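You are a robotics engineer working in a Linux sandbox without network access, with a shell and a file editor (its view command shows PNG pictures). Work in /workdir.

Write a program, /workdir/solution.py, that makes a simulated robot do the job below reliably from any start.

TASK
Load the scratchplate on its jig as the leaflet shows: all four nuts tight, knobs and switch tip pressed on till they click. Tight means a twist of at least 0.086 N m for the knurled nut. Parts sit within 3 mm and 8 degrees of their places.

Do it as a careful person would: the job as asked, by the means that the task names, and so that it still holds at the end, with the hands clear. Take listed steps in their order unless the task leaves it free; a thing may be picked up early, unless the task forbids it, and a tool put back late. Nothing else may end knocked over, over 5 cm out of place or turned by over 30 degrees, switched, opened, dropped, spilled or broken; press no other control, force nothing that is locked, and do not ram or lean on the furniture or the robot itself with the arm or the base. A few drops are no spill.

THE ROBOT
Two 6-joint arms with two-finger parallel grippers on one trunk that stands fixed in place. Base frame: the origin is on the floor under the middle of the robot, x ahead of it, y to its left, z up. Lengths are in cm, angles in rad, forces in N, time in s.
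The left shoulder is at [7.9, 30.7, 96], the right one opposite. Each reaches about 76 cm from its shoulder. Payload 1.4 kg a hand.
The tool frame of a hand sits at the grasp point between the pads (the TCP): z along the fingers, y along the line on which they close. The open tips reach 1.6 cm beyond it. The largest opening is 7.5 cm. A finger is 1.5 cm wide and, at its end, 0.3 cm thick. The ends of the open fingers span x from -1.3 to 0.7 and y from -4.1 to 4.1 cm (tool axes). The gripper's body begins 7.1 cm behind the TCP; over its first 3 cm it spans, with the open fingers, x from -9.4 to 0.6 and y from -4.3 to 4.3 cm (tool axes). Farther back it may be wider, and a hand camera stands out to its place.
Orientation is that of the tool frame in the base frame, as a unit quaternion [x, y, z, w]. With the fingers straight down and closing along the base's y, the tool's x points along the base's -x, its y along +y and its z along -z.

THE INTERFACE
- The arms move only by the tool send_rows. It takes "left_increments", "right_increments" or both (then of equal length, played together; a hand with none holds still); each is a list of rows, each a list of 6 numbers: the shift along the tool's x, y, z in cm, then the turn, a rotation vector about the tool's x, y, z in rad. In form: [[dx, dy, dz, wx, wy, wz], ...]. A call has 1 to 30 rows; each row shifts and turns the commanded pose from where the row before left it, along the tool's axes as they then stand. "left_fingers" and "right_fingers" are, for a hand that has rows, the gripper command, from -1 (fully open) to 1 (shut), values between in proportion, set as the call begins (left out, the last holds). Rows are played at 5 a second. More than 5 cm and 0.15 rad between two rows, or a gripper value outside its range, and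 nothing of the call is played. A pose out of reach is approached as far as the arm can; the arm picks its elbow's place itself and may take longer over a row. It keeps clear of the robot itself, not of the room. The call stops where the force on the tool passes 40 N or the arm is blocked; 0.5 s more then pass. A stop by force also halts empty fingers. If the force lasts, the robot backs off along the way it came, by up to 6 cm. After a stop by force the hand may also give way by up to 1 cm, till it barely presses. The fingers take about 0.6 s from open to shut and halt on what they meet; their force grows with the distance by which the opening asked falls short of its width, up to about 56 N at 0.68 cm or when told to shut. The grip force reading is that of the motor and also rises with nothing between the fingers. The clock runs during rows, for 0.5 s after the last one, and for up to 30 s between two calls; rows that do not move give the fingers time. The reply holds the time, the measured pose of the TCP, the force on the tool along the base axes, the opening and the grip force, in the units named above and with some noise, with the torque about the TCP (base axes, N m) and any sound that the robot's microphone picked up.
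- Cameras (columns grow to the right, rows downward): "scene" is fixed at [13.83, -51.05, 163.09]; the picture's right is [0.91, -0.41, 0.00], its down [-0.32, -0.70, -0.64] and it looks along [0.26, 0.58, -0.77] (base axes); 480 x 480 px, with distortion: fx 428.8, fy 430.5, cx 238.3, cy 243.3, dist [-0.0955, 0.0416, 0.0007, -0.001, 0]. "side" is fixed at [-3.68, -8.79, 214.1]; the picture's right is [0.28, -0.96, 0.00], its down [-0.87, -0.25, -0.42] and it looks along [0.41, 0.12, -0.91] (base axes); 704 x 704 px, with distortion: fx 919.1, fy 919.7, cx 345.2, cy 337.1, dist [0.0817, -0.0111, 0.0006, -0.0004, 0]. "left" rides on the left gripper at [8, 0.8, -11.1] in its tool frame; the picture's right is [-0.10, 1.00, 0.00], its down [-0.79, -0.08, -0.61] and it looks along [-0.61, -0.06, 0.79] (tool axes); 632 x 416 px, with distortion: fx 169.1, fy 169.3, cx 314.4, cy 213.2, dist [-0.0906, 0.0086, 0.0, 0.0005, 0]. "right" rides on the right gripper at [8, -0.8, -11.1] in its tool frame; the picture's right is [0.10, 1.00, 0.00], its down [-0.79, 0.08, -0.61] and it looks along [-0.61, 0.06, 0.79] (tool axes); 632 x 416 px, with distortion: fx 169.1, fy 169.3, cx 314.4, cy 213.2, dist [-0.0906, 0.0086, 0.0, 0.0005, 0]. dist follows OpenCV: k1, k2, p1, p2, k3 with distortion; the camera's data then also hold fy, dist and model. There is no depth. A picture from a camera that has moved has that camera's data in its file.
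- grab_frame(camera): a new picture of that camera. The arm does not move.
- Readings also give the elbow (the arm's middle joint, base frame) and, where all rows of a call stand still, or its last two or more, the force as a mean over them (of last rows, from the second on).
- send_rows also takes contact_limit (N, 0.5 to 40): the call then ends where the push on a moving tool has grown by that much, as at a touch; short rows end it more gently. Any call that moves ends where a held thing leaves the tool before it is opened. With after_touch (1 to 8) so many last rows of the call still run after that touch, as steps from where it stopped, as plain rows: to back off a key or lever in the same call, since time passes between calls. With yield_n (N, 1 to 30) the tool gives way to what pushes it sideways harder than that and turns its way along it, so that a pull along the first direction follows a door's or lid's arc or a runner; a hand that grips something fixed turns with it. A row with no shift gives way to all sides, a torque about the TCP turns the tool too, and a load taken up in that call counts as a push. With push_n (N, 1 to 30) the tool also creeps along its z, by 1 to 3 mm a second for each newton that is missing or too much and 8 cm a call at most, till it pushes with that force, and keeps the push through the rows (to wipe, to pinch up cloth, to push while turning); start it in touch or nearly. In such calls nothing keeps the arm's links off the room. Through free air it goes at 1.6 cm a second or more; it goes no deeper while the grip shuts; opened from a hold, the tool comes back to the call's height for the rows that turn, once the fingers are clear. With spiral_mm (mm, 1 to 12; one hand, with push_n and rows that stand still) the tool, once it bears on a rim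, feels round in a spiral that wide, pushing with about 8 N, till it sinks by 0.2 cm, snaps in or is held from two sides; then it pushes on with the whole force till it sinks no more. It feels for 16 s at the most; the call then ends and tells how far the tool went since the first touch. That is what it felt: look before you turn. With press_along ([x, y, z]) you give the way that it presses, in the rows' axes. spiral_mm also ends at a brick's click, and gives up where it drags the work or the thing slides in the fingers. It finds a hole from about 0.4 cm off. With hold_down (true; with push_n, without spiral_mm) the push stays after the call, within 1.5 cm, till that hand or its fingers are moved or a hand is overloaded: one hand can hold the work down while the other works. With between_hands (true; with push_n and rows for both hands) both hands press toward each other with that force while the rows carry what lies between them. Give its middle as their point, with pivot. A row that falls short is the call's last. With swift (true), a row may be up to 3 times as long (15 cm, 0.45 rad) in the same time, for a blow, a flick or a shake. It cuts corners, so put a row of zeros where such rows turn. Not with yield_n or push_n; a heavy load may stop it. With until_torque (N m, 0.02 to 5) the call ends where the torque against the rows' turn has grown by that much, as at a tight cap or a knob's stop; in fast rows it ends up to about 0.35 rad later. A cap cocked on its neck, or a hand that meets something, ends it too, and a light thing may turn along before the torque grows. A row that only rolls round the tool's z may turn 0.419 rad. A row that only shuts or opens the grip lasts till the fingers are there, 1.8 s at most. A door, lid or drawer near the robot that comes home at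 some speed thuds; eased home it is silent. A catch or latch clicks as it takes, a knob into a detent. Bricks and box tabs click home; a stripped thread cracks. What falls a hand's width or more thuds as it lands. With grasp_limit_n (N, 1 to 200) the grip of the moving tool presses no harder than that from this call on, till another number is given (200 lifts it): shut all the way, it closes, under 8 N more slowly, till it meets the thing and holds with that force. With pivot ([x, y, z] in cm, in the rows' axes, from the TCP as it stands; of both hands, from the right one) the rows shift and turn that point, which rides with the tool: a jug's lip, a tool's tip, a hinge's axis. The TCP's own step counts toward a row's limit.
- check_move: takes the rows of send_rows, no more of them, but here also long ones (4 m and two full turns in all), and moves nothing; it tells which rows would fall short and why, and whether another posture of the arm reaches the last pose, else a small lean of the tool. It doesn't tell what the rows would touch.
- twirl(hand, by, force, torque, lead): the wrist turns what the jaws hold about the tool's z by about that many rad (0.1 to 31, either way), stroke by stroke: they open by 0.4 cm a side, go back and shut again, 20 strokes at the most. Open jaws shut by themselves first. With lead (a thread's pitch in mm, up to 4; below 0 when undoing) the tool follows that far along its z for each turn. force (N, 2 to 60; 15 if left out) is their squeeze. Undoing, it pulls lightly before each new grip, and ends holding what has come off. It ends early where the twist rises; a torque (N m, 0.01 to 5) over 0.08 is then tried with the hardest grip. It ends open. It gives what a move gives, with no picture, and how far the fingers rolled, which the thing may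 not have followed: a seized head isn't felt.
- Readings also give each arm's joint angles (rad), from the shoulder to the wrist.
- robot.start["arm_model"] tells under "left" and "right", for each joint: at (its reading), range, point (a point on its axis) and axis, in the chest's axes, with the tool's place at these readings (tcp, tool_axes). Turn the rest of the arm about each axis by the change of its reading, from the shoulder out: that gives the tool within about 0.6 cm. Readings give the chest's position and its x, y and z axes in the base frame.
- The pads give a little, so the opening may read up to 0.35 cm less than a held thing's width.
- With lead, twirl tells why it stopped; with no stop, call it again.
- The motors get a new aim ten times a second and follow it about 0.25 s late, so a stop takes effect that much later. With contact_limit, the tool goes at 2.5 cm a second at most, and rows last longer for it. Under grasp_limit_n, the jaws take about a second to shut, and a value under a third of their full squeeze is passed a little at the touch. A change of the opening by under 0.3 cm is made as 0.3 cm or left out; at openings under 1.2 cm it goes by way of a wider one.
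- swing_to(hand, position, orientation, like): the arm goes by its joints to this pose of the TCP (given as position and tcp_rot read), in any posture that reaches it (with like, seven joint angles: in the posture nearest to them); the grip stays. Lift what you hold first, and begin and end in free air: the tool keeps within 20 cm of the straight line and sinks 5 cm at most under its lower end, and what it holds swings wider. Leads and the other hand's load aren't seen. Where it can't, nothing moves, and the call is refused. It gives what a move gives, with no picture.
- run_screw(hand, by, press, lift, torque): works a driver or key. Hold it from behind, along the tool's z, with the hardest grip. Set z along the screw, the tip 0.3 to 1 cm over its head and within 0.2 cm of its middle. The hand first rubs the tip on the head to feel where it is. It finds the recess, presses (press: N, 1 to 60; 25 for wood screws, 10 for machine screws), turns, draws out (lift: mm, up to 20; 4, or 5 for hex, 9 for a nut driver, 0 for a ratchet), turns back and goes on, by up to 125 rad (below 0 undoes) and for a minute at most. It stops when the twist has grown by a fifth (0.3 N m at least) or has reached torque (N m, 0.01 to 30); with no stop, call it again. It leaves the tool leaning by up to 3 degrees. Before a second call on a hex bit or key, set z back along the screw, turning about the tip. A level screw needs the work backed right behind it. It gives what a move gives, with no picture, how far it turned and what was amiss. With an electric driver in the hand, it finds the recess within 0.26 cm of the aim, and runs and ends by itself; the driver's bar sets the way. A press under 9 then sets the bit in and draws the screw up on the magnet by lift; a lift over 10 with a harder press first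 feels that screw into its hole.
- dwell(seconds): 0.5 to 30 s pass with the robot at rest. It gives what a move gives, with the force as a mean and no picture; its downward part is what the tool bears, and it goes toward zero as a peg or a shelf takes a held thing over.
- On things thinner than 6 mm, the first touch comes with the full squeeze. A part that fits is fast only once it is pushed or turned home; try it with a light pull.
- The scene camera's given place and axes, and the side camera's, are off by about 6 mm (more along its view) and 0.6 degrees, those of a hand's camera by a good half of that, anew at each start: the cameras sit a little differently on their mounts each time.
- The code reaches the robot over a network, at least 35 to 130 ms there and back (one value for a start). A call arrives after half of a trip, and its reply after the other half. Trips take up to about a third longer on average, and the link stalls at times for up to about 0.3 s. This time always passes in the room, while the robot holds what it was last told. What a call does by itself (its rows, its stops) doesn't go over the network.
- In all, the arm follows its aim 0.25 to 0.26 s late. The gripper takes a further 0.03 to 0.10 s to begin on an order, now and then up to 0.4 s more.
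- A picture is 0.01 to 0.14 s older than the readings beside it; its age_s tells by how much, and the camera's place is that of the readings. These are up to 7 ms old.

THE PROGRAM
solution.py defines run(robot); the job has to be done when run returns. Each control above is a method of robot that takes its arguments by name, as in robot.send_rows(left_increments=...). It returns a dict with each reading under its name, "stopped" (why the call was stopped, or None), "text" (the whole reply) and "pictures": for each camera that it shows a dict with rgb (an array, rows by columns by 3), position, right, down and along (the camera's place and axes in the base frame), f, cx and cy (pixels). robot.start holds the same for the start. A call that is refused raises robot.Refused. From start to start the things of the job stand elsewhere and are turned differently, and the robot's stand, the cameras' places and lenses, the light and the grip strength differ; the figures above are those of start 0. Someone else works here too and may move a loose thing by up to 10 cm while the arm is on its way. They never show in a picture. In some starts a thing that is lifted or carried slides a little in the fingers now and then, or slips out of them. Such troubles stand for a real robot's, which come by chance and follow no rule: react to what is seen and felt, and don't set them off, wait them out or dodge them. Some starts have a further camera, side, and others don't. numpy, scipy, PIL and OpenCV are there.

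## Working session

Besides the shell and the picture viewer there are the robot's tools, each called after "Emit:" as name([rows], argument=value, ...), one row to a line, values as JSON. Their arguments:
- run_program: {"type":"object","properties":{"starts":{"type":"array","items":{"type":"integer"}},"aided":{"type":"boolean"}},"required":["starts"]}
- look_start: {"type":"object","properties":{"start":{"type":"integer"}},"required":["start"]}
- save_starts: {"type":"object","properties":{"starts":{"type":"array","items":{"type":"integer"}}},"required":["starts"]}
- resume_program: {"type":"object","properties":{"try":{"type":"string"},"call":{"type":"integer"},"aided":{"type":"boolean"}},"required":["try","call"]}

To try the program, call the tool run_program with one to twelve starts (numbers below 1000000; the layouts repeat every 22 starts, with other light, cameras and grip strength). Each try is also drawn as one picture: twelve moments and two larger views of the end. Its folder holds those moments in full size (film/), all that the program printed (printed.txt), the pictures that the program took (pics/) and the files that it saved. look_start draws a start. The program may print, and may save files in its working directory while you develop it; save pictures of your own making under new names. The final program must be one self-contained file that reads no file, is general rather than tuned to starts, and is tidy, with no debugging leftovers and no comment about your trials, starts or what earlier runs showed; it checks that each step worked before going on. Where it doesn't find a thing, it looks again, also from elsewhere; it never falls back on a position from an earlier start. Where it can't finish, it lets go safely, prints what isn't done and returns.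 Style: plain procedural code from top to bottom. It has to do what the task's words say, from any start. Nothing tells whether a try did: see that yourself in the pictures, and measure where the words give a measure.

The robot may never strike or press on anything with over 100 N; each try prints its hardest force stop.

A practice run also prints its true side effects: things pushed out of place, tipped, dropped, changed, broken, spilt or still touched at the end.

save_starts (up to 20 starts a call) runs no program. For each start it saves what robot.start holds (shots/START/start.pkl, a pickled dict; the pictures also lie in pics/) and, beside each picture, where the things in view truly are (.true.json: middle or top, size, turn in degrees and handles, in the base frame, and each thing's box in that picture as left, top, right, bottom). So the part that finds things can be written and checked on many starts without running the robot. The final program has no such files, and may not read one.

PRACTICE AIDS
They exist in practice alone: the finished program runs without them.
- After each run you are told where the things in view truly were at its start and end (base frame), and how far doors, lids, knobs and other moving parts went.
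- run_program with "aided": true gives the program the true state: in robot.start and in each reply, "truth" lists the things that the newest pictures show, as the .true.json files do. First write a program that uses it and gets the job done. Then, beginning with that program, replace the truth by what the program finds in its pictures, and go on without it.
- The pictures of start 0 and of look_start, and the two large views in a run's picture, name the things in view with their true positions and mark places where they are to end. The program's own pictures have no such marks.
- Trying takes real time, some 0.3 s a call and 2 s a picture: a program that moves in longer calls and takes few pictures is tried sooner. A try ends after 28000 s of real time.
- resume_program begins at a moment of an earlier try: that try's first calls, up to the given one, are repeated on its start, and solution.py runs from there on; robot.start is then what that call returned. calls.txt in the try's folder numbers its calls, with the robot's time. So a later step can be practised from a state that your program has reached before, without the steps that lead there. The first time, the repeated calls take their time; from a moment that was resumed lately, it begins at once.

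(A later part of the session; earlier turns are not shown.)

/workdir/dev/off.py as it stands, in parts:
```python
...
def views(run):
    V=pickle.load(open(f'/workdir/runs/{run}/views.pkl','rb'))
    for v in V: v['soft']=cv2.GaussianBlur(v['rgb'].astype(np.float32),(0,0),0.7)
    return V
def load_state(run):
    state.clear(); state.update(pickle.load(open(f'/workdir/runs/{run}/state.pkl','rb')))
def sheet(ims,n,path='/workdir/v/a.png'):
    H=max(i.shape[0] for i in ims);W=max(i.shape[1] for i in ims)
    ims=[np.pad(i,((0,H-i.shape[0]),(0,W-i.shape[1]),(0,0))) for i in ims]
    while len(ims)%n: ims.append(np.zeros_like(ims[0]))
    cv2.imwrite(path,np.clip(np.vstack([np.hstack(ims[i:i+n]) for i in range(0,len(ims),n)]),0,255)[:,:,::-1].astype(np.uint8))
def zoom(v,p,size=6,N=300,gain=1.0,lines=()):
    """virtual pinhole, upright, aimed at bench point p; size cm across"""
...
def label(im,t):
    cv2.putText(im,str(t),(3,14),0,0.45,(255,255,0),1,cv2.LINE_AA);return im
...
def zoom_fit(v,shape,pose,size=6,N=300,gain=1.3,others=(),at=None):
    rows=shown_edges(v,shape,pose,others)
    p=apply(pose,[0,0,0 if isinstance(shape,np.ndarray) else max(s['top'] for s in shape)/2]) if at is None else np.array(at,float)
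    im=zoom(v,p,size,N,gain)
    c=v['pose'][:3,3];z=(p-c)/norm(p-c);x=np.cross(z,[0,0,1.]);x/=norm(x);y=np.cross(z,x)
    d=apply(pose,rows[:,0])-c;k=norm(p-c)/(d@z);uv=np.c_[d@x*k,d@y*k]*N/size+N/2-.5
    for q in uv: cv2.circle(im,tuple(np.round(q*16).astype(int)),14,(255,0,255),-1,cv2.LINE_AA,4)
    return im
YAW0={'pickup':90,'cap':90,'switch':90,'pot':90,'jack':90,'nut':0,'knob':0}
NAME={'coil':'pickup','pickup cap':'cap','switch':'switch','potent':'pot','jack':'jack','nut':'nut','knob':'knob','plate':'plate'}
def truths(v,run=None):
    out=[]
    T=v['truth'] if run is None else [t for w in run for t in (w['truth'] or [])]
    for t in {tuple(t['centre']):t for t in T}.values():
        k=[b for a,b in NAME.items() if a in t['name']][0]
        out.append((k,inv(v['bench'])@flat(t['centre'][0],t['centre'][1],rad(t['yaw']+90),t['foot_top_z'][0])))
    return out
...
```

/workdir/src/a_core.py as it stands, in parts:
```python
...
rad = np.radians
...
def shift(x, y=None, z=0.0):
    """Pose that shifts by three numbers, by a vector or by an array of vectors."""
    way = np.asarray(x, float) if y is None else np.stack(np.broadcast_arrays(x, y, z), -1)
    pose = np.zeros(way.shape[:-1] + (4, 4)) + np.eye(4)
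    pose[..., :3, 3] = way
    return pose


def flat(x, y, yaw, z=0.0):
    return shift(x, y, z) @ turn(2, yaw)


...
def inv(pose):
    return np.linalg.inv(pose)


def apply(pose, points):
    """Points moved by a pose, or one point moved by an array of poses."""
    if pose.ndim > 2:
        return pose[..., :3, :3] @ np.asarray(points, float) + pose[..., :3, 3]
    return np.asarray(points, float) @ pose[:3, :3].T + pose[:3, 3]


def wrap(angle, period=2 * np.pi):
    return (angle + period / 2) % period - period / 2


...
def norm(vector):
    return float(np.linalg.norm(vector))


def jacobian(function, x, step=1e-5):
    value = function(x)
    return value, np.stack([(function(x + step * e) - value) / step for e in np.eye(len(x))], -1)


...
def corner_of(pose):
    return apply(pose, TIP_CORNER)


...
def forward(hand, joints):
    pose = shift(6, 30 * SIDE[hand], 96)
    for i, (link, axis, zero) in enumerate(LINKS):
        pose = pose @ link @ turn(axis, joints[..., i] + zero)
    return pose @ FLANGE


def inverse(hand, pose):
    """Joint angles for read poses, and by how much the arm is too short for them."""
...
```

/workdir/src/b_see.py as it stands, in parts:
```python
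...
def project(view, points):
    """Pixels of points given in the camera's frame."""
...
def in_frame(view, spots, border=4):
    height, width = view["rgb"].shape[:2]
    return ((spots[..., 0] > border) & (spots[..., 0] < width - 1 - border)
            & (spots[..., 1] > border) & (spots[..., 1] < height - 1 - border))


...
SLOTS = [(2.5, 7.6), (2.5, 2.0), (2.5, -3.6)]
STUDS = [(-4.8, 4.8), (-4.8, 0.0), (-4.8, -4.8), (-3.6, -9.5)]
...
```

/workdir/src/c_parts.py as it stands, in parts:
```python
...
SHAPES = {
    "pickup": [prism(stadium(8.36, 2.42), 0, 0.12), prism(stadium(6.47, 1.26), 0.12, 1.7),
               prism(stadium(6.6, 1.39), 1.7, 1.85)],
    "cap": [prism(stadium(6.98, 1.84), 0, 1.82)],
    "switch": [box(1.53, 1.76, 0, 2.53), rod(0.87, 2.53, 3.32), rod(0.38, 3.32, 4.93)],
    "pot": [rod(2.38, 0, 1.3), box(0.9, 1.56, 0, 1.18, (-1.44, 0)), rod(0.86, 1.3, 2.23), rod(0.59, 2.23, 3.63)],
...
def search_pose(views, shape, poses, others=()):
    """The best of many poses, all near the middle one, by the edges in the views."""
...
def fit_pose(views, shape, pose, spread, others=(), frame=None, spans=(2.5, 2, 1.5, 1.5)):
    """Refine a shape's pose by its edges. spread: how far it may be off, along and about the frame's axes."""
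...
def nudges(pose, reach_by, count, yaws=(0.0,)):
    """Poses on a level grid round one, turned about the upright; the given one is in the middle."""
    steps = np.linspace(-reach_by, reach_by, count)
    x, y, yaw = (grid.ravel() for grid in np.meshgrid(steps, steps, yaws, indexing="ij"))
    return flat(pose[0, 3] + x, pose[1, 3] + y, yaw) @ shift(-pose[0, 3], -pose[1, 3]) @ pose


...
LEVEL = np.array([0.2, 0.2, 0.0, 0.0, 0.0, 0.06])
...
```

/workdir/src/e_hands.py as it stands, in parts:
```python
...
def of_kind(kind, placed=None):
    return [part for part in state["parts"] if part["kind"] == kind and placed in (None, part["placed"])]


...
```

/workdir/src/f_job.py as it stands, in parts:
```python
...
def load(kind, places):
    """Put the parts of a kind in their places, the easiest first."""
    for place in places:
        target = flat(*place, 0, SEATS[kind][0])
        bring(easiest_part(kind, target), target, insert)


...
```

```bash
cd /workdir; ls runs/017_start35 runs/017_start35/pics | head -40; tail -30 runs/017_start35/out.txt | cut -c1-220; cat > dev/t7.py <<'E'
exec(open('dev/off.py').read())
load_state('017_start35')
V=views('017_start35')
tip=of_kind('tip')[0]
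print(tip['pose'])
ims=[]
for v in V[-3:]:
    print(v['call'],v['pose'][:3,3])
    ims.append(zoom(v,tip['pose'][:3,3]+tip['pose'][:3,2]*0.7,4,400,1.2))
    ims.append(zoom_fit(v,SHAPES['tip'],tip['pose'],4,400,1.2))
sheet(ims[::2]+ims[1::2],3)
E
python3 dev/t7.py
```

```text
runs/017_start35:
D.pkl
calls.txt
ck807.pkl
film
film.png
out.txt
pics
printed.txt
solution.py
state.pkl
views.pkl

runs/017_start35/pics:
737_left.json
737_left.png
744_left.json
744_left.png
750_left.json
750_left.png
759_left.json
759_left.png
767_left.json
767_left.png
772_left.json
772_left.png
776_left.json
776_left.png
780_left.json
780_left.png
784_left.json
784_left.png
788_left.json
788_left.png
793_left.json
793_left.png
797_left.json
797_left.png
801_left.json
801_left.png
[823 1548s] (-1, -10.5) 1.6 [-1.276  0.263 -1.172 -0.01   0.056  0.009] [-3.6, 1.3, 6.8] [ 0.533 -0.294 -0.476]
[833 1566s] (-7.5, -12) 0.4 [ 0.163  0.026  0.005 -0.002 -0.002 -0.003] [3.5, -0.9, -0.1] [-0.165 -0.026 -0.402]
[834 1569s] (-7.5, -12) 0.6 [ 0.041  0.004 -0.147 -0.001  0.002  0.   ] [-5.1, 2.1, 1.2] [-0.178 -0.006 -0.455]
[835 1571s] (-7.5, -12) 0.8 [-0.04   0.042 -0.339 -0.002  0.008 -0.004] [-3.5, 2.4, 1.9] [-0.227 -0.043 -0.47 ]
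[836 1573s] (-7.5, -12) 1.0 [-0.212 -0.05  -0.51   0.001  0.011  0.002] [4.2, -1.7, 6.6] [-0.195  0.047 -0.5  ]
[837 1575s] (-7.5, -12) 1.2 [-0.333 -0.043 -0.642 -0.002  0.016  0.   ] [-3.4, 1.1, 7.4] [-0.205  0.036 -0.575]
[838 1577s] (-7.5, -12) 1.4 [-0.405  0.025 -0.863 -0.     0.025 -0.002] [-6.8, 3.0, 7.2] [-0.259 -0.027 -0.56 ]
[839 1580s] (-7.5, -12) 1.6 [-0.526  0.033 -0.995  0.     0.025 -0.   ] [-4.8, 2.7, 10.3] [-0.279 -0.037 -0.63 ]
[844 1590s] (-16, 0) 0.4 [ 0.029 -0.032  0.008 -0.    -0.004 -0.   ] [-3.1, -0.1, -0.1] [-0.034  0.03  -0.403]
[845 1592s] (-16, 0) 0.6 [-0.103  0.057 -0.133 -0.     0.     0.002] [3.9, -0.8, 3.5] [-0.038 -0.058 -0.468]
[846 1594s] (-16, 0) 0.8 [-0.224  0.056 -0.294 -0.003  0.    -0.002] [-3.2, 1.0, 2.9] [-0.057 -0.06  -0.509]
[847 1596s] (-16, 0) 1.0 [-0.336  0.005 -0.455 -0.003  0.008 -0.   ] [2.1, -0.7, 8.8] [-0.077 -0.011 -0.56 ]
[848 1598s] (-16, 0) 1.2 [-0.438  0.044 -0.636 -0.002  0.015  0.004] [0.5, 1.1, 10.3] [-0.109 -0.051 -0.588]
[849 1601s] (-16, 0) 1.4 [-0.53   0.063 -0.807 -0.004  0.023  0.004] [-1.7, 0.4, 12.7] [-0.148 -0.073 -0.629]
[850 1603s] (-16, 0) 1.6 [-0.642  0.092 -0.958 -0.003  0.025  0.002] [-1.4, 0.8, 15.8] [-0.174 -0.097 -0.681]
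[856 1615s] (-16, 0) 0.4 [ 0.019 -0.024 -0.062  0.001 -0.004 -0.001] [0.3, -0.2, -0.3] [-0.028  0.025 -0.334]
[857 1617s] (-16, 0) 0.6 [ 0.076  0.025 -0.123 -0.001 -0.    -0.001] [-3.7, 0.1, 3.6] [-0.216 -0.026 -0.477]
[858 1619s] (-16, 0) 0.8 [-0.037  0.014 -0.304 -0.001  0.008 -0.005] [1.5, -0.2, 5.0] [-0.23  -0.01  -0.502]
[859 1622s] (-16, 0) 1.0 [-0.189  0.083 -0.465 -0.002  0.006 -0.005] [-2.6, 0.4, 9.1] [-0.223 -0.082 -0.542]
[860 1624s] (-16, 0) 1.2 [-0.282 -0.038 -0.576 -0.     0.008 -0.005] [-6.1, 1.0, 15.5] [-0.269  0.038 -0.632]
[861 1626s] (-16, 0) 1.4 [-0.395  0.    -0.757  0.001  0.015 -0.006] [-7.2, 1.7, 17.1] [-0.286  0.004 -0.655]
[862 1628s] (-16, 0) 1.6 [-0.528 -0.021 -0.928 -0.001  0.019 -0.006] [-4.9, 0.7, 20.4] [-0.289  0.02  -0.689]
[869 1642s] (-25, 5) 0.4 [ 0.058 -0.015 -0.008 -0.001 -0.003 -0.001] [-0.4, 0.0, 0.2] [-0.061  0.013 -0.389]
[870 1644s] (-25, 5) 0.6 [-0.064 -0.035 -0.108 -0.001 -0.     0.001] [-0.9, 0.7, 3.0] [-0.078  0.031 -0.492]
[871 1646s] (-25, 5) 0.8 [-0.177 -0.006 -0.279  0.001  0.004 -0.001] [0.7, 0.3, 6.9] [-0.102  0.008 -0.527]
[872 1648s] (-25, 5) 1.0 [-0.299 -0.087 -0.449  0.001  0.01   0.001] [2.2, -0.1, 9.7] [-0.116  0.084 -0.566]
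[873 1651s] (-25, 5) 1.2 [-0.422 -0.077 -0.619 -0.001  0.014  0.001] [4.5, -0.6, 13.2] [-0.131  0.07  -0.603]
[874 1653s] (-25, 5) 1.4 [-0.525  0.012 -0.76  -0.001  0.016 -0.003] [3.2, 1.5, 17.2] [-0.166 -0.013 -0.666]
[875 1655s] (-25, 5) 1.6 [-0.397 -0.028 -0.85   0.001  0.014  0.001] [3.8, 0.5, 21.7] [-0.437  0.027 -0.772]
[876 1656s] real 1009.885
[[ -0.     -0.874   0.485 -10.441]
 [ -0.      0.485   0.874 -19.238]
 [ -1.     -0.     -0.      0.35 ]
 [  0.      0.      0.      1.   ]]
803 [-13.064  -5.576   6.366]
805 [-20.193  -9.363   6.731]
807 [-24.308 -17.996   6.408]
```

View /workdir/start0/pics/000_side.png

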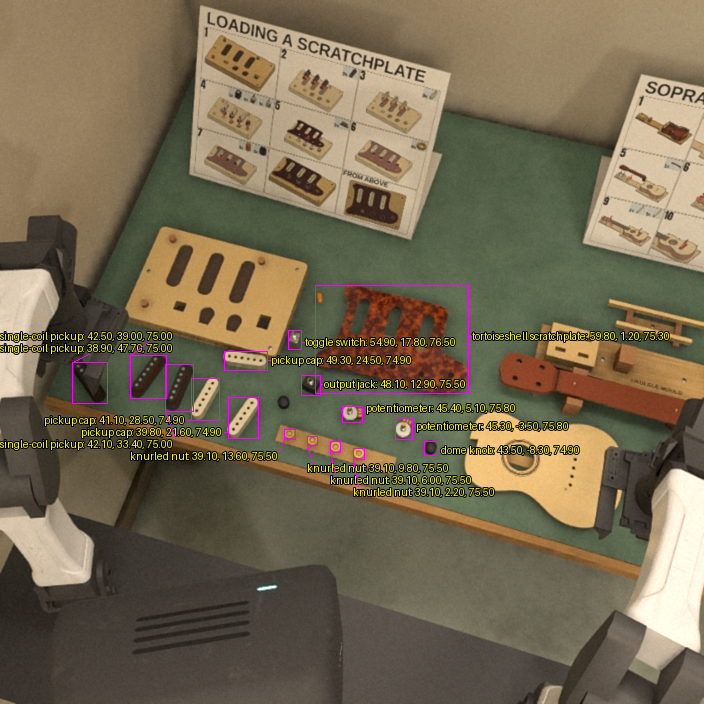

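View /workdir/v/a.png

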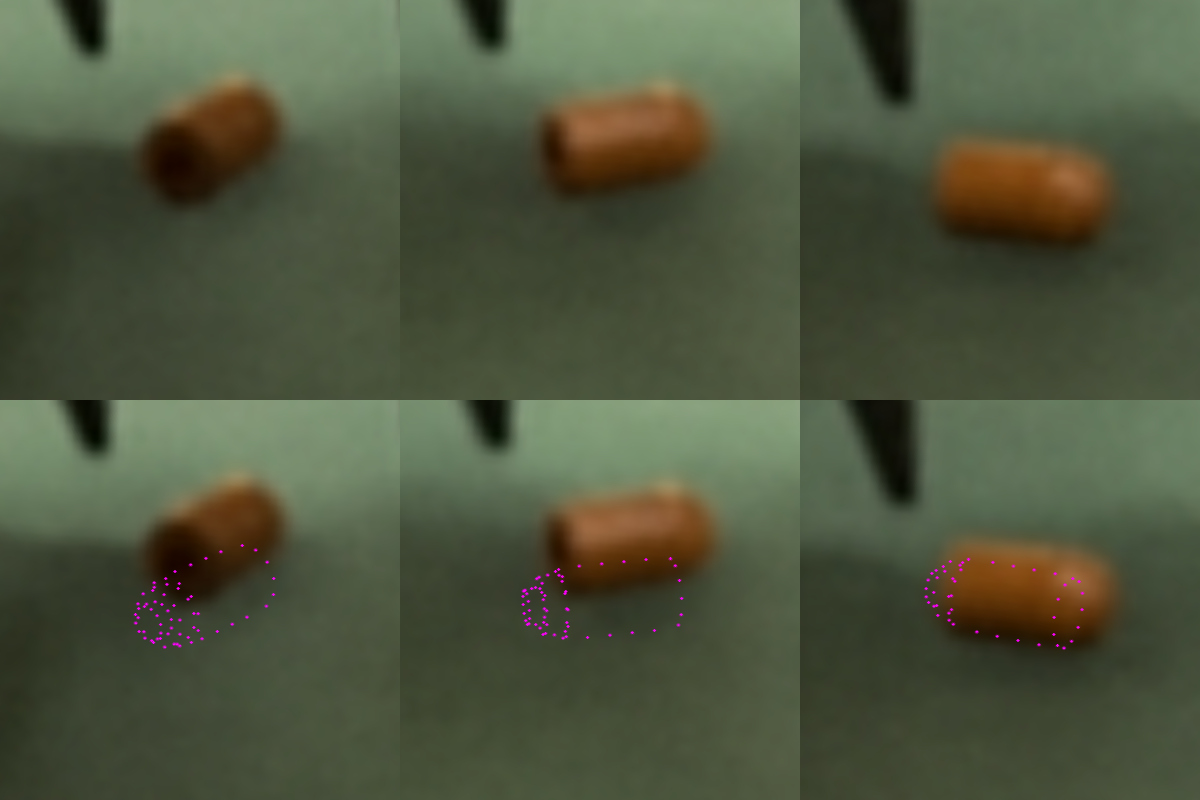

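```bash
cd /workdir; for r in runs/011_* runs/010_* runs/009_*; do echo == $r $(grep -c 'pick ' $r/out.txt) picks; grep -h 'TEXT' $r/out.txt | cut -c1-150 | head -12; grep -h 'slid?' $r/out.txt | awk '$5>$4+0.1' | cut -c1-120; echo pressed: $(grep -h 'pressed' $r/out.txt | awk '{printf "%s ", $4}'); tail -2 $r/out.txt | cut -c1-100; done; cat runs/017_start35/printed.txt | head -20; tail -3 runs/017_start35/calls.txt | cut -c1-300
```

```text
== runs/011_start27 26 picks
[329 601s]   slid? 0.478 0.589 [-0.3    0.     0.525  0.    -0.15   0.   ]
[388 721s]   slid? 0.193 0.31 [-0.3    0.     0.675 -0.     0.    -0.   ]
pressed: 0.04 0.04 0.12 0.2 0.1 0.04 0.12 0.2 0.1 0.04 0.12 0.2 0.1 0.04 0.12 0.2 0.1 0.04 0.04 0.04 0.04 0.04 0.12 0.2 0.1 0.04 0.04 0.12 0.2 0.04 0.04 0.12 0.2 0.1 0.04 0.12 0.2 0.1

[546 1002s] real 1389.15
== runs/011_start3 13 picks
[239 434s]   slid? 0.251 0.402 [-0.375  0.    -0.    -0.     0.3    0.   ]
pressed: 0.04 0.04 0.04 0.12 0.2 0.1 0.04 0.04 0.04 0.04 0.04 0.04 0.12 0.2 0.1 0.04 0.12 0.04 0.04
[347 620s] END
[347 620s] real 964.498
== runs/011_start30 12 picks
pressed: 0.04 0.12 0.04 0.04 0.04 0.04 0.04 0.04 0.12 0.04 0.12 0.2 0.1 0.04 0.04 0.04
[328 610s] END
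[328 610s] real 961.058
== runs/011_start32 15 picks
[141 266s]   slid? 0.182 0.436 [-1.5   0.   -0.45  0.   -0.15  0.  ]
[143 271s]   slid? 0.431 0.62 [ 1.05  -0.    -0.075  0.     0.15  -0.   ]
pressed: 0.04 0.04 0.04 0.04 0.12 0.04 0.04 0.04 0.04 0.12 0.2 0.1 0.04 0.04 0.04 0.12 0.2
[337 632s] END
[337 632s] real 937.702
== runs/011_start35 18 picks
pressed: 0.04 0.04 0.04 0.04 0.04 0.04 0.04 0.04 0.12 0.04 0.04
[381 692s] END
[381 692s] real 1042.455
== runs/011_start36 13 picks
pressed: 0.04 0.04 0.12 0.2 0.1 0.04 0.04 0.12 0.2 0.1 0.04 0.04 0.04 0.04 0.04 0.12 0.04 0.04 0.04
[380 692s] END
[380 692s] real 1077.811
== runs/010_start0 3 picks
pressed: 0 0 1 2 0
[124 204s] TROUBLE no way was found to take the cap
[124 204s] real 253.013
== runs/010_start26 2 picks
[70 106s]   TEXT send_rows stopped in row 9 (left hand): the held thing left the tool; the commanded pose is now the measured one
pressed: 0
[70 109s] TROUBLE the arm was stopped on its way
[70 109s] real 148.219
== runs/009_start0 0 picks
pressed:

[6 5s] real 9.581
== runs/009_start26 0 picks
pressed:

[6 4s] real 8.884
== runs/009_start30 0 picks
pressed:

[6 6s] real 10.45
874 1652.7 s send_rows
875 1654.9 s send_rows
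876 1655.7 s send_rows
```

```bash
cd /workdir; cat > dev/t8.py <<'E'
exec(open('dev/off.py').read())
from scipy.optimize import least_squares
D=pickle.load(open('runs/017_start35/D.pkl','rb'))
rows=[]
for aim,got,F in D:
    qa,qg=inverse('left',aim)[0],inverse('left',got)[0]
    _,J=jacobian(lambda q:corner_of(forward('left',q)),qg)
    rows.append((wrap(qg-qa),J,np.array(F)))
for i,(dq,J,F) in enumerate(rows):
    if i%7>=3: print(i,dq,(J.T@F/100).round(2),J[2].round(0))
V=views('017_start35')
print([(v['call'],v['agree'],v['fixed']) for v in V])
E
python3 dev/t8.py
```

```text
3 [ 0.001 -0.002 -0.008 -0.029 -0.    -0.002] [-0.09 -3.44 -2.93 -1.52  0.01  0.08] [  0. -59. -36. -12.   1.   0.]
4 [ 0.002 -0.003 -0.01  -0.031  0.004 -0.001] [ 0.13 -2.07 -0.12  0.69  0.14 -0.08] [  0. -59. -36. -12.   1.   0.]
5 [ 0.    -0.003 -0.012 -0.036  0.005  0.   ] [-0.55 -5.51 -4.25 -2.   -0.08  0.14] [  0. -59. -36. -12.   1.   0.]
6 [ 0.001 -0.006 -0.01  -0.041  0.007 -0.002] [ 0.1  -3.31 -1.25  0.05  0.14 -0.05] [  0. -59. -36. -12.   1.   0.]
10 [ 0.001 -0.009 -0.001  0.     0.004 -0.   ] [-0.05 -4.34 -3.51 -1.57  0.02  0.1 ] [  0. -53. -30.  -6.   1.   0.]
11 [ 0.002 -0.012  0.001 -0.005  0.004 -0.003] [-0.1  -3.22 -1.07  0.42  0.01 -0.04] [  0. -53. -31.  -7.   1.   0.]
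12 [-0.001 -0.018  0.005 -0.01   0.009 -0.005] [ 0.2  -2.38  0.28  1.39  0.11 -0.14] [  0. -53. -31.  -7.   1.   0.]
13 [-0.    -0.015 -0.006 -0.002  0.01  -0.003] [ 0.44 -4.39 -1.32  0.68  0.21 -0.12] [  0. -53. -31.  -7.   1.   0.]
17 [ 0.001 -0.005 -0.011  0.007 -0.001 -0.002] [-0.15 -4.12 -2.67 -0.47 -0.14  0.05] [  0. -41. -21.   1.  -1.   0.]
18 [ 0.001 -0.011 -0.009  0.005  0.     0.003] [ 0.51 -4.33 -2.28  0.02  0.12 -0.04] [  0. -41. -21.   1.  -1.   0.]
19 [ 0.001 -0.018 -0.003 -0.002 -0.     0.003] [ 0.05 -4.86 -1.99  0.55 -0.09 -0.  ] [  0. -41. -21.   1.  -1.   0.]
20 [-0.    -0.019 -0.008  0.003  0.002  0.002] [ 0.24 -6.19 -2.73  0.51 -0.03 -0.02] [  0. -41. -21.   1.  -1.   0.]
24 [-0.001 -0.01  -0.004  0.008 -0.001 -0.004] [-0.02 -3.19 -1.23 -0.16  0.02 -0.01] [  0. -41. -26.  -9.   0.   0.]
25 [ 0.001 -0.012 -0.006  0.01   0.    -0.007] [-0.02 -5.05 -1.35  0.13  0.05 -0.03] [  0. -41. -26.  -9.   0.   0.]
26 [-0.001 -0.017 -0.006  0.008  0.004 -0.006] [ 0.2  -5.44 -1.24  0.26  0.16 -0.07] [  0. -41. -26.  -9.   0.   0.]
27 [ 0.001 -0.02  -0.008  0.009  0.002 -0.008] [-0.06 -7.33 -3.15 -0.66  0.06 -0.01] [  0. -41. -26.  -9.   0.   0.]
31 [ 0.002 -0.01  -0.006  0.007  0.002 -0.001] [ 0.01 -3.57 -2.39 -0.2  -0.06  0.02] [  0. -32. -15.   4.  -1.   0.]
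32 [ 0.003 -0.015 -0.008  0.009 -0.    -0.001] [-0.11 -5.19 -3.92 -0.68 -0.15  0.05] [  0. -32. -15.   4.  -1.   0.]
33 [ 0.    -0.017 -0.012  0.013 -0.    -0.003] [ 0.57 -6.14 -3.92 -0.18  0.2  -0.06] [  0. -32. -15.   4.  -1.   0.]
34 [ 0.001 -0.022 -0.007  0.015  0.002  0.001] [ 0.25 -7.66 -4.84 -0.16 -0.   -0.  ] [  0. -31. -15.   4.  -1.   0.]
[(684, (25, 62), False), (690, (98, 104), True), (698, (95, 102), True), (706, (100, 103), True), (710, (97, 103), True), (714, (98, 102), True), (718, (98, 103), True), (722, (100, 103), True), (726, (99, 103), True), (730, (99, 102), True), (734, (99, 103), True), (738, (98, 102), True), (742, (98, 103), True), (746, (99, 102), True), (749, (101, 101), True), (753, (0, 0), False), (756, (0, 0), False), (761, (78, 78), True), (763, (77, 77), True), (765, (72, 74), True), (767, (72, 73), True), (769, (71, 73), True), (771, (71, 73), True), (773, (71, 73), True), (775, (71, 73), True), (777, (68, 71), True), (779, (71, 71), True), (781, (72, 72), True), (783, (70, 72), True), (785, (72, 72), True), (787, (70, 73), True), (789, (71, 73), True), (791, (72, 73), True), (793, (70, 72), True), (795, (68, 72), True), (801, (44, 80), False), (803, (0, 30), False), (805, (0, 53), False), (807, (71, 87), True)]
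```

```bash
cd /workdir; cat > dev/t9.py <<'E'
exec(open('dev/off.py').read())
import re
NM={'pickup':'coil','cap':'pickup cap','pot':'potent','jack':'jack','switch':'toggle'}
for n in (3,30,32,35,36,27):
    run='011_start%d'%n;V={v['call']:v for v in pickle.load(open(f'runs/{run}/views.pkl','rb'))}
    T0=json.load(open(glob.glob('shots/%d/pics/*side.true.json'%(n%22))[0])) if 0 else None
    last=V[max(V)]['truth'];
    allT=[t for c in sorted(V)[:14] for t in V[c]['truth'] or []]
    nn=[t['centre'] for t in allT if 'nut' in t['name']];B=np.array([nn[0][0]+20.7,max(c[1] for c in nn)+19.4])
    print('==',n,B)
    L=open(f'runs/{run}/out.txt').read().split('\n');kind=None;prev=None
    for l in L:
        m=re.match(r'\[(\d+) ',l)
        if not m: continue
        c=int(m.group(1));w=l.split()
        if w[2]=='plan': kind=w[3]
        if w[2]=='pick': ang=l[l.index('[',5):l.index(']',12)+1]
        if w[2]=='align': prev=(c,np.array(l[l.index('[',5)+1:l.index(']',12)].split(),float))
        if w[2]=='pressed' and w[3]=='0.04' and kind in NM:
            six=np.array(l[l.index('[',5)+1:l.index(']',12)].split(),float)
            def T(c):
                ts=[t for t in V[c]['truth'] if NM[kind] in t['name']]
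                P=np.array(SLOTS if kind in('pickup','cap') else STUDS)
                ts=[t for t in ts if np.linalg.norm(np.array(t['centre'][:2])-B-P,axis=1).min()<1.5]
                if not ts: return None
                t=max(ts,key=lambda t:t['foot_top_z'][0]) if c==prev[0] else min(ts,key=lambda t:norm(np.array(t['centre'][:2])-t0))
                d=np.array(t['centre'][:2])-B;return np.array(t['centre'][:2]),d-P[np.argmin(np.linalg.norm(d-P,axis=1))],t
            a=T(prev[0])
            if a is None: continue
            t0=a[0];b=T(c)
            print(kind,'est',prev[1][[0,1,5]].round(2),'true',a[1].round(2),round(wrap(a[2]['yaw'],90),1),a[2]['tilt'],'z%.2f'%(a[2]['foot_top_z'][0]-74-prev[1][2]),'->',b[1].round(2),round(wrap(b[2]['yaw'],90),1),b[2]['tilt'],'%.2f'%(b[2]['foot_top_z'][0]-74), 'OK' if six[2]<0.25 else 'FAIL')
E
python3 dev/t9.py; python3 - <<'E'
import pickle
V=pickle.load(open('/workdir/runs/011_start35/views.pkl','rb'))
print(V[30]['truth'][:3])
E
```

```text
== 3 [54.8 23. ]
pickup est [-0.01 -0.03  0.  ] true [-0.1  0. ] 0.0 0 z2.75 -> [0. 0.] 0.0 0 2.20 OK
pickup est [-0.04  0.04  0.  ] true [-0.1  0. ] 0.0 1 z2.78 -> [-0.1  0. ] 0.0 0 2.20 OK
pickup est [-0.02  0.    0.  ] true [-0.1 -0. ] 0.0 1 z2.72 -> [ 0.4 -0.1] 0.0 2 2.40 FAIL
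pickup est [-0.02  0.01 -0.  ] true [-0.1 -0. ] 0.0 0 z2.80 -> [-0.1 -0. ] 0.0 0 2.20 OK
cap est [-0.04 -0.01  0.  ] true [0. 0.] 0.0 1 z3.98 -> [ 0.  -0.1] 0.0 0 2.40 OK
cap est [-0.01  0.04  0.  ] true [0. 0.] 0.0 0 z4.17 -> [ 0.  -0.1] 0.0 0 2.40 OK
cap est [ 0.03 -0.02 -0.  ] true [-0.1 -0. ] 0.0 0 z4.19 -> [-0.1 -0. ] 0.0 0 2.40 OK
pot est [-0.07  0.02  0.  ] true [-0.7  0.1] -3.0 0 z2.92 -> [-0.6  0. ] -4.0 4 2.40 OK
pot est [-0.01 -0.01  0.  ] true [-0.4  0.6] 7.0 0 z2.75 -> [-0.4  0.2] 10.0 5 2.40 FAIL
pot est [-0.03  0.06 -0.  ] true [-0.6  0.2] -10.0 0 z2.75 -> [-0.5  0.1] -11.0 5 2.40 OK
jack est [0.03 0.06 0.  ] true [0. 0.] 1.0 0 z2.67 -> [-0.1 -0.1] 0.0 0 1.40 OK
switch est [-0.05 -0.03  0.  ] true [-0.1  0. ] 1.0 0 z2.80 -> [-0.1 -0.1] 1.0 0 1.00 OK
== 30 [49.8 28. ]
pickup est [ 0.11 -0.02  0.  ] true [0. 0.] 0.0 0 z2.79 -> [-0.1  0.1] 0.0 2 2.50 FAIL
pickup est [ 0.04 -0.05 -0.  ] true [-0.2 -0.1] 0.0 1 z2.78 -> [-0.1  0. ] 0.0 1 2.20 OK
pickup est [0.   0.01 0.  ] true [-0.1 -0. ] 0.0 0 z2.77 -> [-0.1 -0. ] 0.0 0 2.20 OK
cap est [-0.02 -0.01 -0.  ] true [0. 0.] 0.0 0 z4.19 -> [ 0.  -0.1] 0.0 0 2.40 OK
cap est [-0.    0.06 -0.  ] true [-0.1 -0.1] 0.0 0 z4.18 -> [-0.1 -0.1] 0.0 0 2.40 OK
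cap est [ 0.02  0.05 -0.  ] true [-0.1 -0. ] 0.0 0 z4.19 -> [ 0.  -0.1] 0.0 0 2.40 OK
pot est [-0.01 -0.06 -0.  ] true [-0.5  0. ] -9.0 1 z2.75 -> [-0.3  0. ] -9.0 2 2.50 FAIL
pot est [-0.04  0.02  0.  ] true [-0.5 -0. ] -3.0 0 z2.78 -> [-0.4  0.3] -3.0 1 2.60 FAIL
pot est [ 0.01  0.02 -0.  ] true [-0.5 -0. ] 0.0 0 z2.83 -> [-0.3 -0.1] -5.0 9 2.10 OK
jack est [-0.05 -0.01  0.  ] true [ 0.  -0.1] 2.0 0 z2.81 -> [-0.1  0. ] 1.0 0 1.40 OK
switch est [0.05 0.02 0.  ] true [-0.2 -0. ] -1.0 0 z2.98 -> [-0.1 -0. ] -1.0 0 1.00 OK
== 32 [54.8 28. ]
pickup est [ 0.03  0.03 -0.  ] true [-0.1  0. ] 0.0 1 z2.74 -> [0. 0.] 0.0 0 2.20 OK
pickup est [-0.02  0.04 -0.  ] true [-0.1  0. ] 0.0 0 z2.69 -> [0. 0.] 0.0 0 2.20 OK
pickup est [-0.01 -0.03 -0.  ] true [-0.1 -0. ] 0.0 0 z2.77 -> [ 0. -0.] 0.0 0 2.20 OK
cap est [ 0.01 -0.01 -0.  ] true [-0.1  0. ] 0.0 0 z4.16 -> [0. 0.] 0.0 6 2.40 FAIL
cap est [ 0.06 -0.02 -0.  ] true [-0.1  0. ] 0.0 1 z4.42 -> [-0.1  0. ] 0.0 1 2.40 OK
cap est [-0.06  0.02 -0.  ] true [-0.1 -0. ] 0.0 1 z3.92 -> [ 0.  -0.1] 0.0 0 2.40 FAIL
pot est [0.04 0.11 0.  ] true [-0.5  0.2] 0.0 0 z2.83 -> [-0.4  0. ] 0.0 0 2.20 OK
pot est [ 0.02 -0.05 -0.  ] true [-0.4  0.3] 9.0 0 z2.79 -> [-0.4  0.1] 11.0 2 2.50 FAIL
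pot est [-0.01 -0.   -0.  ] true [-0.5 -0. ] -1.0 1 z2.74 -> [-0.5 -0. ] -1.0 0 2.10 OK
jack est [-0.01 -0.01  0.  ] true [-0.1  0. ] 1.0 1 z2.82 -> [-0.1  0. ] 1.0 1 1.40 OK
switch est [-0.03  0.04 -0.  ] true [-0.2  0.3] -1.0 2 z2.75 -> [-0.1 -0.7] -1.0 23 2.00 FAIL
== 35 [64.8 23. ]
pickup est [ 0.03 -0.02  0.  ] true [-0.1  0. ] 0.0 0 z2.72 -> [ 0.  -0.1] 0.0 0 2.20 OK
pickup est [ 0.04  0.03 -0.  ] true [-0.2  0. ] 0.0 0 z2.79 -> [0. 0.] 0.0 0 2.20 OK
pickup est [-0.05  0.04  0.  ] true [-0.1 -0. ] 0.0 1 z2.70 -> [ 0. -0.] 0.0 1 2.20 OK
cap est [-0.01  0.01  0.  ] true [-0.1  0. ] 0.0 0 z4.18 -> [0. 0.] 0.0 0 2.40 OK
cap est [-0.05 -0.07 -0.  ] true [-0.1  0. ] 1.0 1 z4.32 -> [-0.1  0. ] 1.0 0 2.40 OK
cap est [-0.05 -0.01 -0.  ] true [-0.1 -0. ] 0.0 1 z4.14 -> [ 0.  -0.1] 0.0 0 2.50 OK
pot est [ 0.08 -0.01  0.  ] true [-0.4  0. ] 4.0 0 z2.74 -> [-0.4  0. ] 3.0 1 2.10 OK
pot est [ 0.06  0.01 -0.  ] true [-0.6  0.1] 0.0 1 z2.87 -> [-0.6 -0. ] 0.0 2 2.50 OK
jack est [-0.04 -0.04 -0.  ] true [0. 0.] 0.0 1 z2.73 -> [-0.1  0. ] 0.0 1 1.40 OK
switch est [ 0.04  0.04 -0.  ] true [-0.1  0. ] -1.0 1 z3.02 -> [-0.1  0. ] -1.0 1 1.10 OK
== 36 [54.8 23. ]
pickup est [0.05 0.04 0.  ] true [0. 0.] 0.0 0 z2.74 -> [ 0.  -0.1] 0.0 0 2.20 OK
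pickup est [ 0.12  0.02 -0.  ] true [-0.2  0. ] 0.0 0 z2.46 -> [0. 0.] 0.0 0 2.20 FAIL
pickup est [-0.04  0.06  0.  ] true [-0.1  0. ] 0.0 0 z2.76 -> [0. 0.] 0.0 0 2.20 OK
pickup est [-0.11  0.02 -0.  ] true [ 0.  -0.1] -1.0 4 z2.41 -> [ 0.1 -0.2] -1.0 3 2.40 FAIL
pickup est [-0.05  0.13  0.  ] true [-0.2  0.1] 0.0 1 z2.76 -> [ 0.  -0.1] 0.0 0 2.20 OK
cap est [ 0.03  0.   -0.  ] true [-0.1  0. ] 0.0 0 z4.14 -> [0. 0.] 0.0 0 2.40 OK
cap est [ 0.1  -0.03 -0.  ] true [-0.2  0. ] 0.0 0 z4.19 -> [0. 0.] 0.0 0 2.40 OK
cap est [0.16 0.03 0.  ] true [ 0.1 -0. ] 0.0 1 z4.20 -> [-0.1 -0. ] 0.0 1 2.40 OK
pot est [ 0.02  0.02 -0.  ] true [-0.7  0.2] -3.0 0 z2.93 -> [-0.7  0.1] -3.0 1 2.50 OK
pot est [0.04 0.06 0.  ] true [-0.5 -0. ] -1.0 2 z2.76 -> [-0.4 -0.1] -1.0 2 2.10 OK
jack est [-0.01  0.06 -0.  ] true [-0.1  0.2] 0.0 0 z3.08 -> [-0.1  0. ] -1.0 1 1.40 OK
switch est [-0.04  0.01 -0.  ] true [-0.1  0. ] 0.0 0 z2.74 -> [-0.1  0. ] 0.0 0 1.00 OK
== 27 [59.8 23. ]
pickup est [0.02 0.03 0.  ] true [-0.1  0. ] 0.0 0 z2.68 -> [0. 0.] 0.0 0 2.20 OK
pickup est [-0.04 -0.   -0.  ] true [-0.2  0. ] 0.0 0 z2.77 -> [0.4 0. ] 1.0 1 2.50 FAIL
pickup est [-0.08 -0.04 -0.  ] true [-0.1 -0.1] 0.0 0 z2.77 -> [0.4 0. ] 0.0 1 2.40 FAIL
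pickup est [-0.02  0.06  0.  ] true [-0.1  0. ] 0.0 0 z2.74 -> [0.5 0. ] 0.0 2 2.40 FAIL
pickup est [ 0.02 -0.02 -0.  ] true [0. 0.] -1.0 0 z2.72 -> [0.5 0. ] 0.0 2 2.40 FAIL
pickup est [-0.   -0.02 -0.  ] true [-0.1  0. ] 0.0 0 z2.72 -> [0. 0.] 0.0 0 2.20 OK
pickup est [ 0.06 -0.03 -0.  ] true [-0.1 -0. ] 0.0 0 z2.84 -> [-0.1 -0. ] 0.0 0 2.20 OK
cap est [-0.06  0.01 -0.  ] true [0. 0.] 0.0 0 z4.19 -> [ 0.  -0.1] 0.0 0 2.40 OK
cap est [-0.06  0.03 -0.  ] true [ 0.  -0.1] 0.0 0 z4.18 -> [0. 0.] 0.0 0 2.40 OK
cap est [ 0.16  0.05 -0.  ] true [ 0.1 -0. ] 0.0 0 z4.16 -> [ 0.2 -0. ] 0.0 14 2.40 FAIL
cap est [-0.04  0.02 -0.  ] true [-0.1 -0. ] 0.0 0 z4.17 -> [ 0. -0.] 0.0 0 2.20 OK
pot est [-0.    0.04 -0.  ] true [-0.6 -0.3] 2.0 1 z2.81 -> [-0.4 -0.3] 2.0 0 2.60 OK
pot est [-0.03 -0.04 -0.  ] true [-0.5 -0.1] 2.0 1 z2.75 -> [-0.4 -0. ] 2.0 1 2.10 OK
[{'name': 'single-coil pickup', 'centre': [67.2, 25.0, 77.2], 'size': [2.4, 8.3, 1.9], 'yaw': 90.0, 'tilt': 0, 'foot_top_z': [76.2, 78.1]}, {'name': 'pickup cap', 'centre': [43.4, 37.0, 74.9], 'size': [1.8, 7.0, 1.8], 'yaw': -143.0, 'tilt': 0, 'foot_top_z': [74.0, 75.8]}, {'name': 'single-coil pickup', 'centre': [67.3, 30.5, 77.2], 'size': [2.4, 8.3, 1.9], 'yaw': -90.0, 'tilt': 0, 'foot_top_z': [76.2, 78.1]}]Traceback (most recent call last):
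  File "/workdir/dev/t9.py", line 31, in <module>
    print(kind,'est',prev[1][[0,1,5]].round(2),'true',a[1].round(2),round(wrap(a[2]['yaw'],90),1),a[2]['tilt'],'z%.2f'%(a[2]['foot_top_z'][0]-74-prev[1][2]),'->',b[1].round(2),round(wrap(b[2]['yaw'],90),1),b[2]['tilt'],'%.2f'%(b[2]['foot_top_z'][0]-74), 'OK' if six[2]<0.25 else 'FAIL')
                                                                                                                                                                  ~^^^
TypeError: 'NoneType' object is not subscriptable
```

```bash
cd /workdir; cat > dev/t10.py <<'E'
exec(open('dev/off.py').read())
import re
ims=[]
for n in (3,30,32,36):
    run='011_start%d'%n;VV=views(run);V={v['call']:v for v in VV}
    L=open(f'runs/{run}/out.txt').read().split('\n')
    for l in L:
        if ' pick pot' in l and len(ims)<20:
            c=int(l[1:].split()[0]);v=V[c]
            t=min([t for t in v['truth'] if 'potent' in t['name']],key=lambda t:norm(apply(inv(v['bench']),t['centre'])[:2]-corner_of(v['tool'])[:2]))
            p=apply(inv(v['bench']),t['centre']);p[2]=1.5
            ims.append(label(zoom(v,p,5,300,1.3),(n,t['yaw'],t['size'])))
            nxt=[k for k in sorted(V) if k>c][2];v=V[nxt]
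            ims.append(label(zoom(v,corner_of(v['tool'])+[0.4,0,0.5],5,300,1.3),nxt))
sheet(ims,5)
E
python3 dev/t10.py
```

```text
(no output)
```

View /workdir/v/a.png

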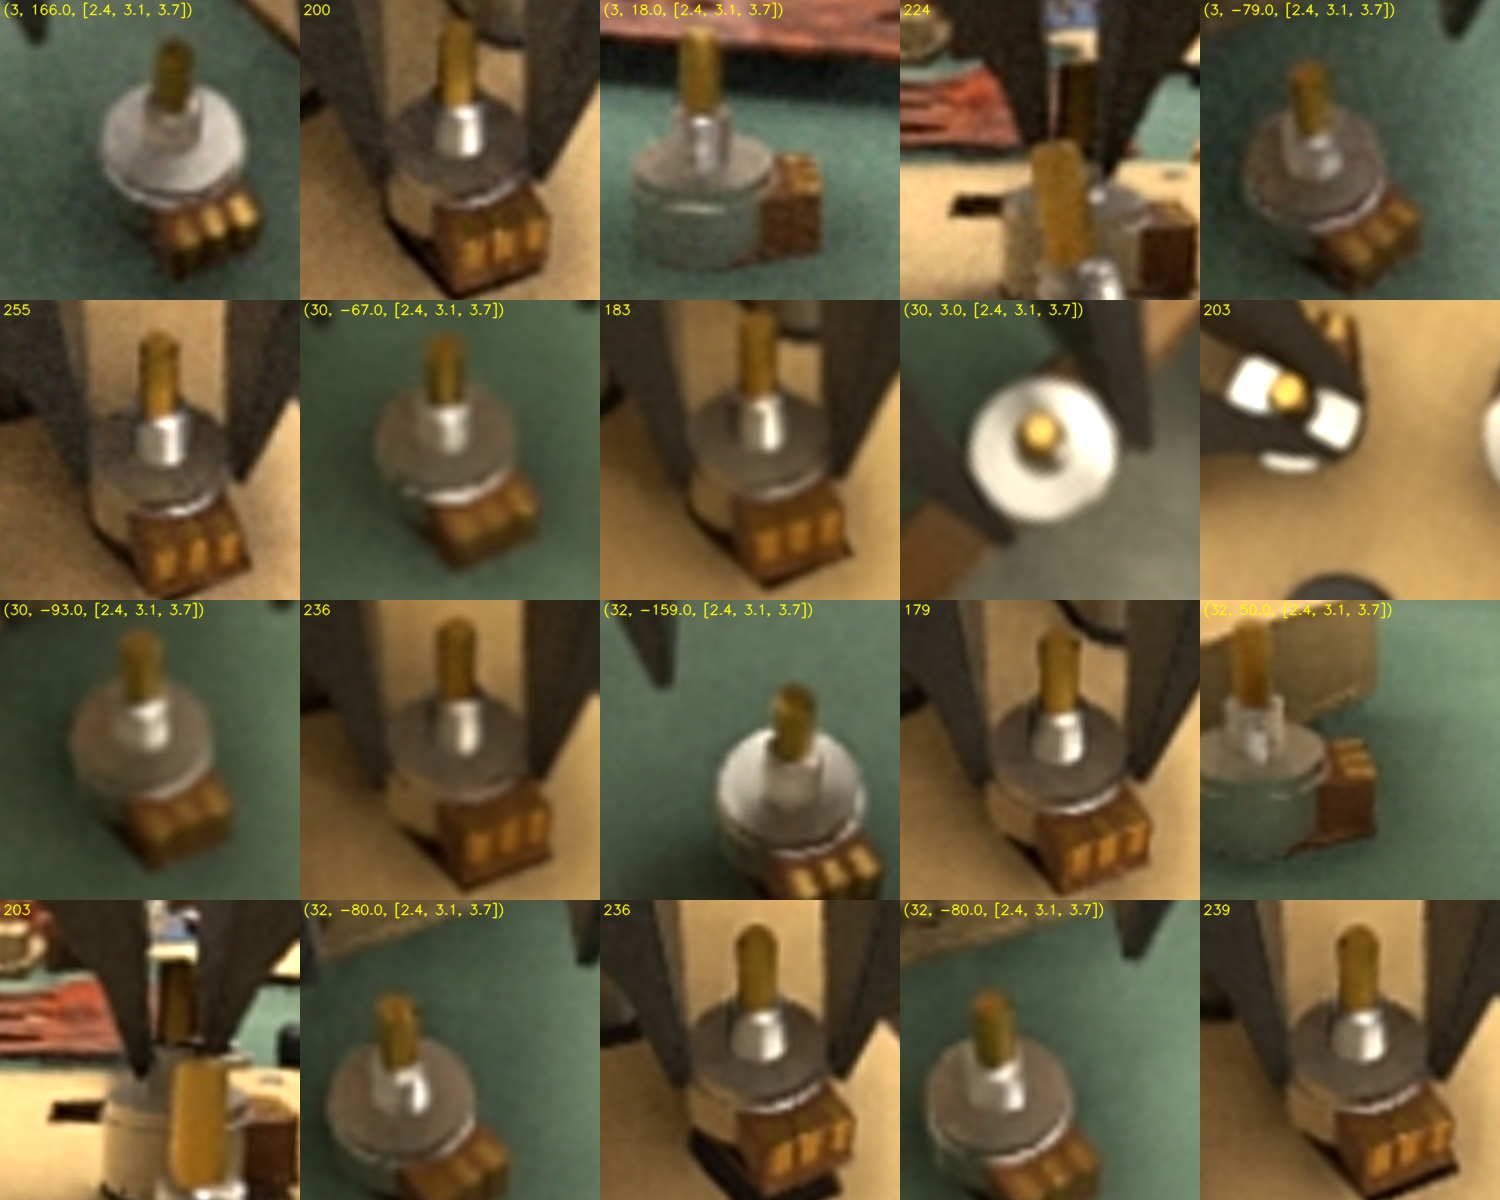

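```bash
cd /workdir; cat > dev/t11.py <<'E'
exec(open('dev/off.py').read())
# collect close views of loose/held controls with truth
NM={'pot':'potent','jack':'jack','switch':'toggle'}
out=[]
for n in (3,27,30,32,35,36):
    run='011_start%d'%n;VV=pickle.load(open(f'runs/{run}/views.pkl','rb'))
    for v in VV:
        for t in v['truth'] or []:
            for k,nm in NM.items():
                if nm in t['name'] and t['tilt']<=1:
                    P=inv(v['bench'])@flat(t['centre'][0],t['centre'][1],rad(t['yaw']+90),t['foot_top_z'][0])
                    if k=='pot': P=P@shift(0.35,0,0)
                    c=apply(inv(v['pose']),P[:3,3]+[0,0,1])
                    if c[2]>3 and norm(c)<16.5 and in_frame(v,project(v,c)[None],25)[0]:
                        out.append((k,n,{a:b for a,b in v.items() if a in('rgb','f','fy','cx','cy','dist','pose','hidden','mount','opening','hand','tool','call','fixed')},P))
pickle.dump(out,open('dev/close.pkl','wb'))
from collections import Counter
print(Counter((k,round(P[2,3])) for k,n,v,P in out))
E
python3 dev/t11.py; cat > dev/t12.py <<'E'
exec(open('dev/off.py').read())
C=pickle.load(open('dev/close.pkl','rb'))
kind=sys.argv[1]
if os.path.exists('dev/shape_try.py'): exec(open('dev/shape_try.py').read())
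C=[c for c in C if c[0]==kind]
rng=np.random.default_rng(int(sys.argv[2]));ims=[]
A=[c for c in C if c[3][2,3]<0.3];B=[c for c in C if 2.55<c[3][2,3]<4.5]
for k,n,v,P in [A[i] for i in rng.choice(len(A),8,False)]+[B[i] for i in rng.choice(len(B),4,False)]:
    v['soft']=cv2.GaussianBlur(v['rgb'].astype(np.float32),(0,0),0.7)
    Q,_=search_pose([v],SHAPES[kind],nudges(P,0.5,21))
    Q,f=fit_pose([v],SHAPES[kind],Q,LEVEL*[1,1,1,1,1,0],(),shift(Q[:3,3]))
    ims.append(label(zoom_fit(v,SHAPES[kind],Q,5.5,370,1.3),(n,v['call'],round(f,2))))
sheet(ims,4)
E
python3 dev/t12.py pot 0
```

```text
Counter({('pot', 2): 137, ('switch', 0): 41, ('pot', 3): 36, ('pot', 0): 29, ('switch', 1): 27, ('jack', 1): 24, ('jack', 0): 16, ('pot', 4): 13, ('jack', 3): 11, ('switch', 3): 8, ('jack', 4): 7, ('switch', 4): 5, ('pot', 1): 2})
```

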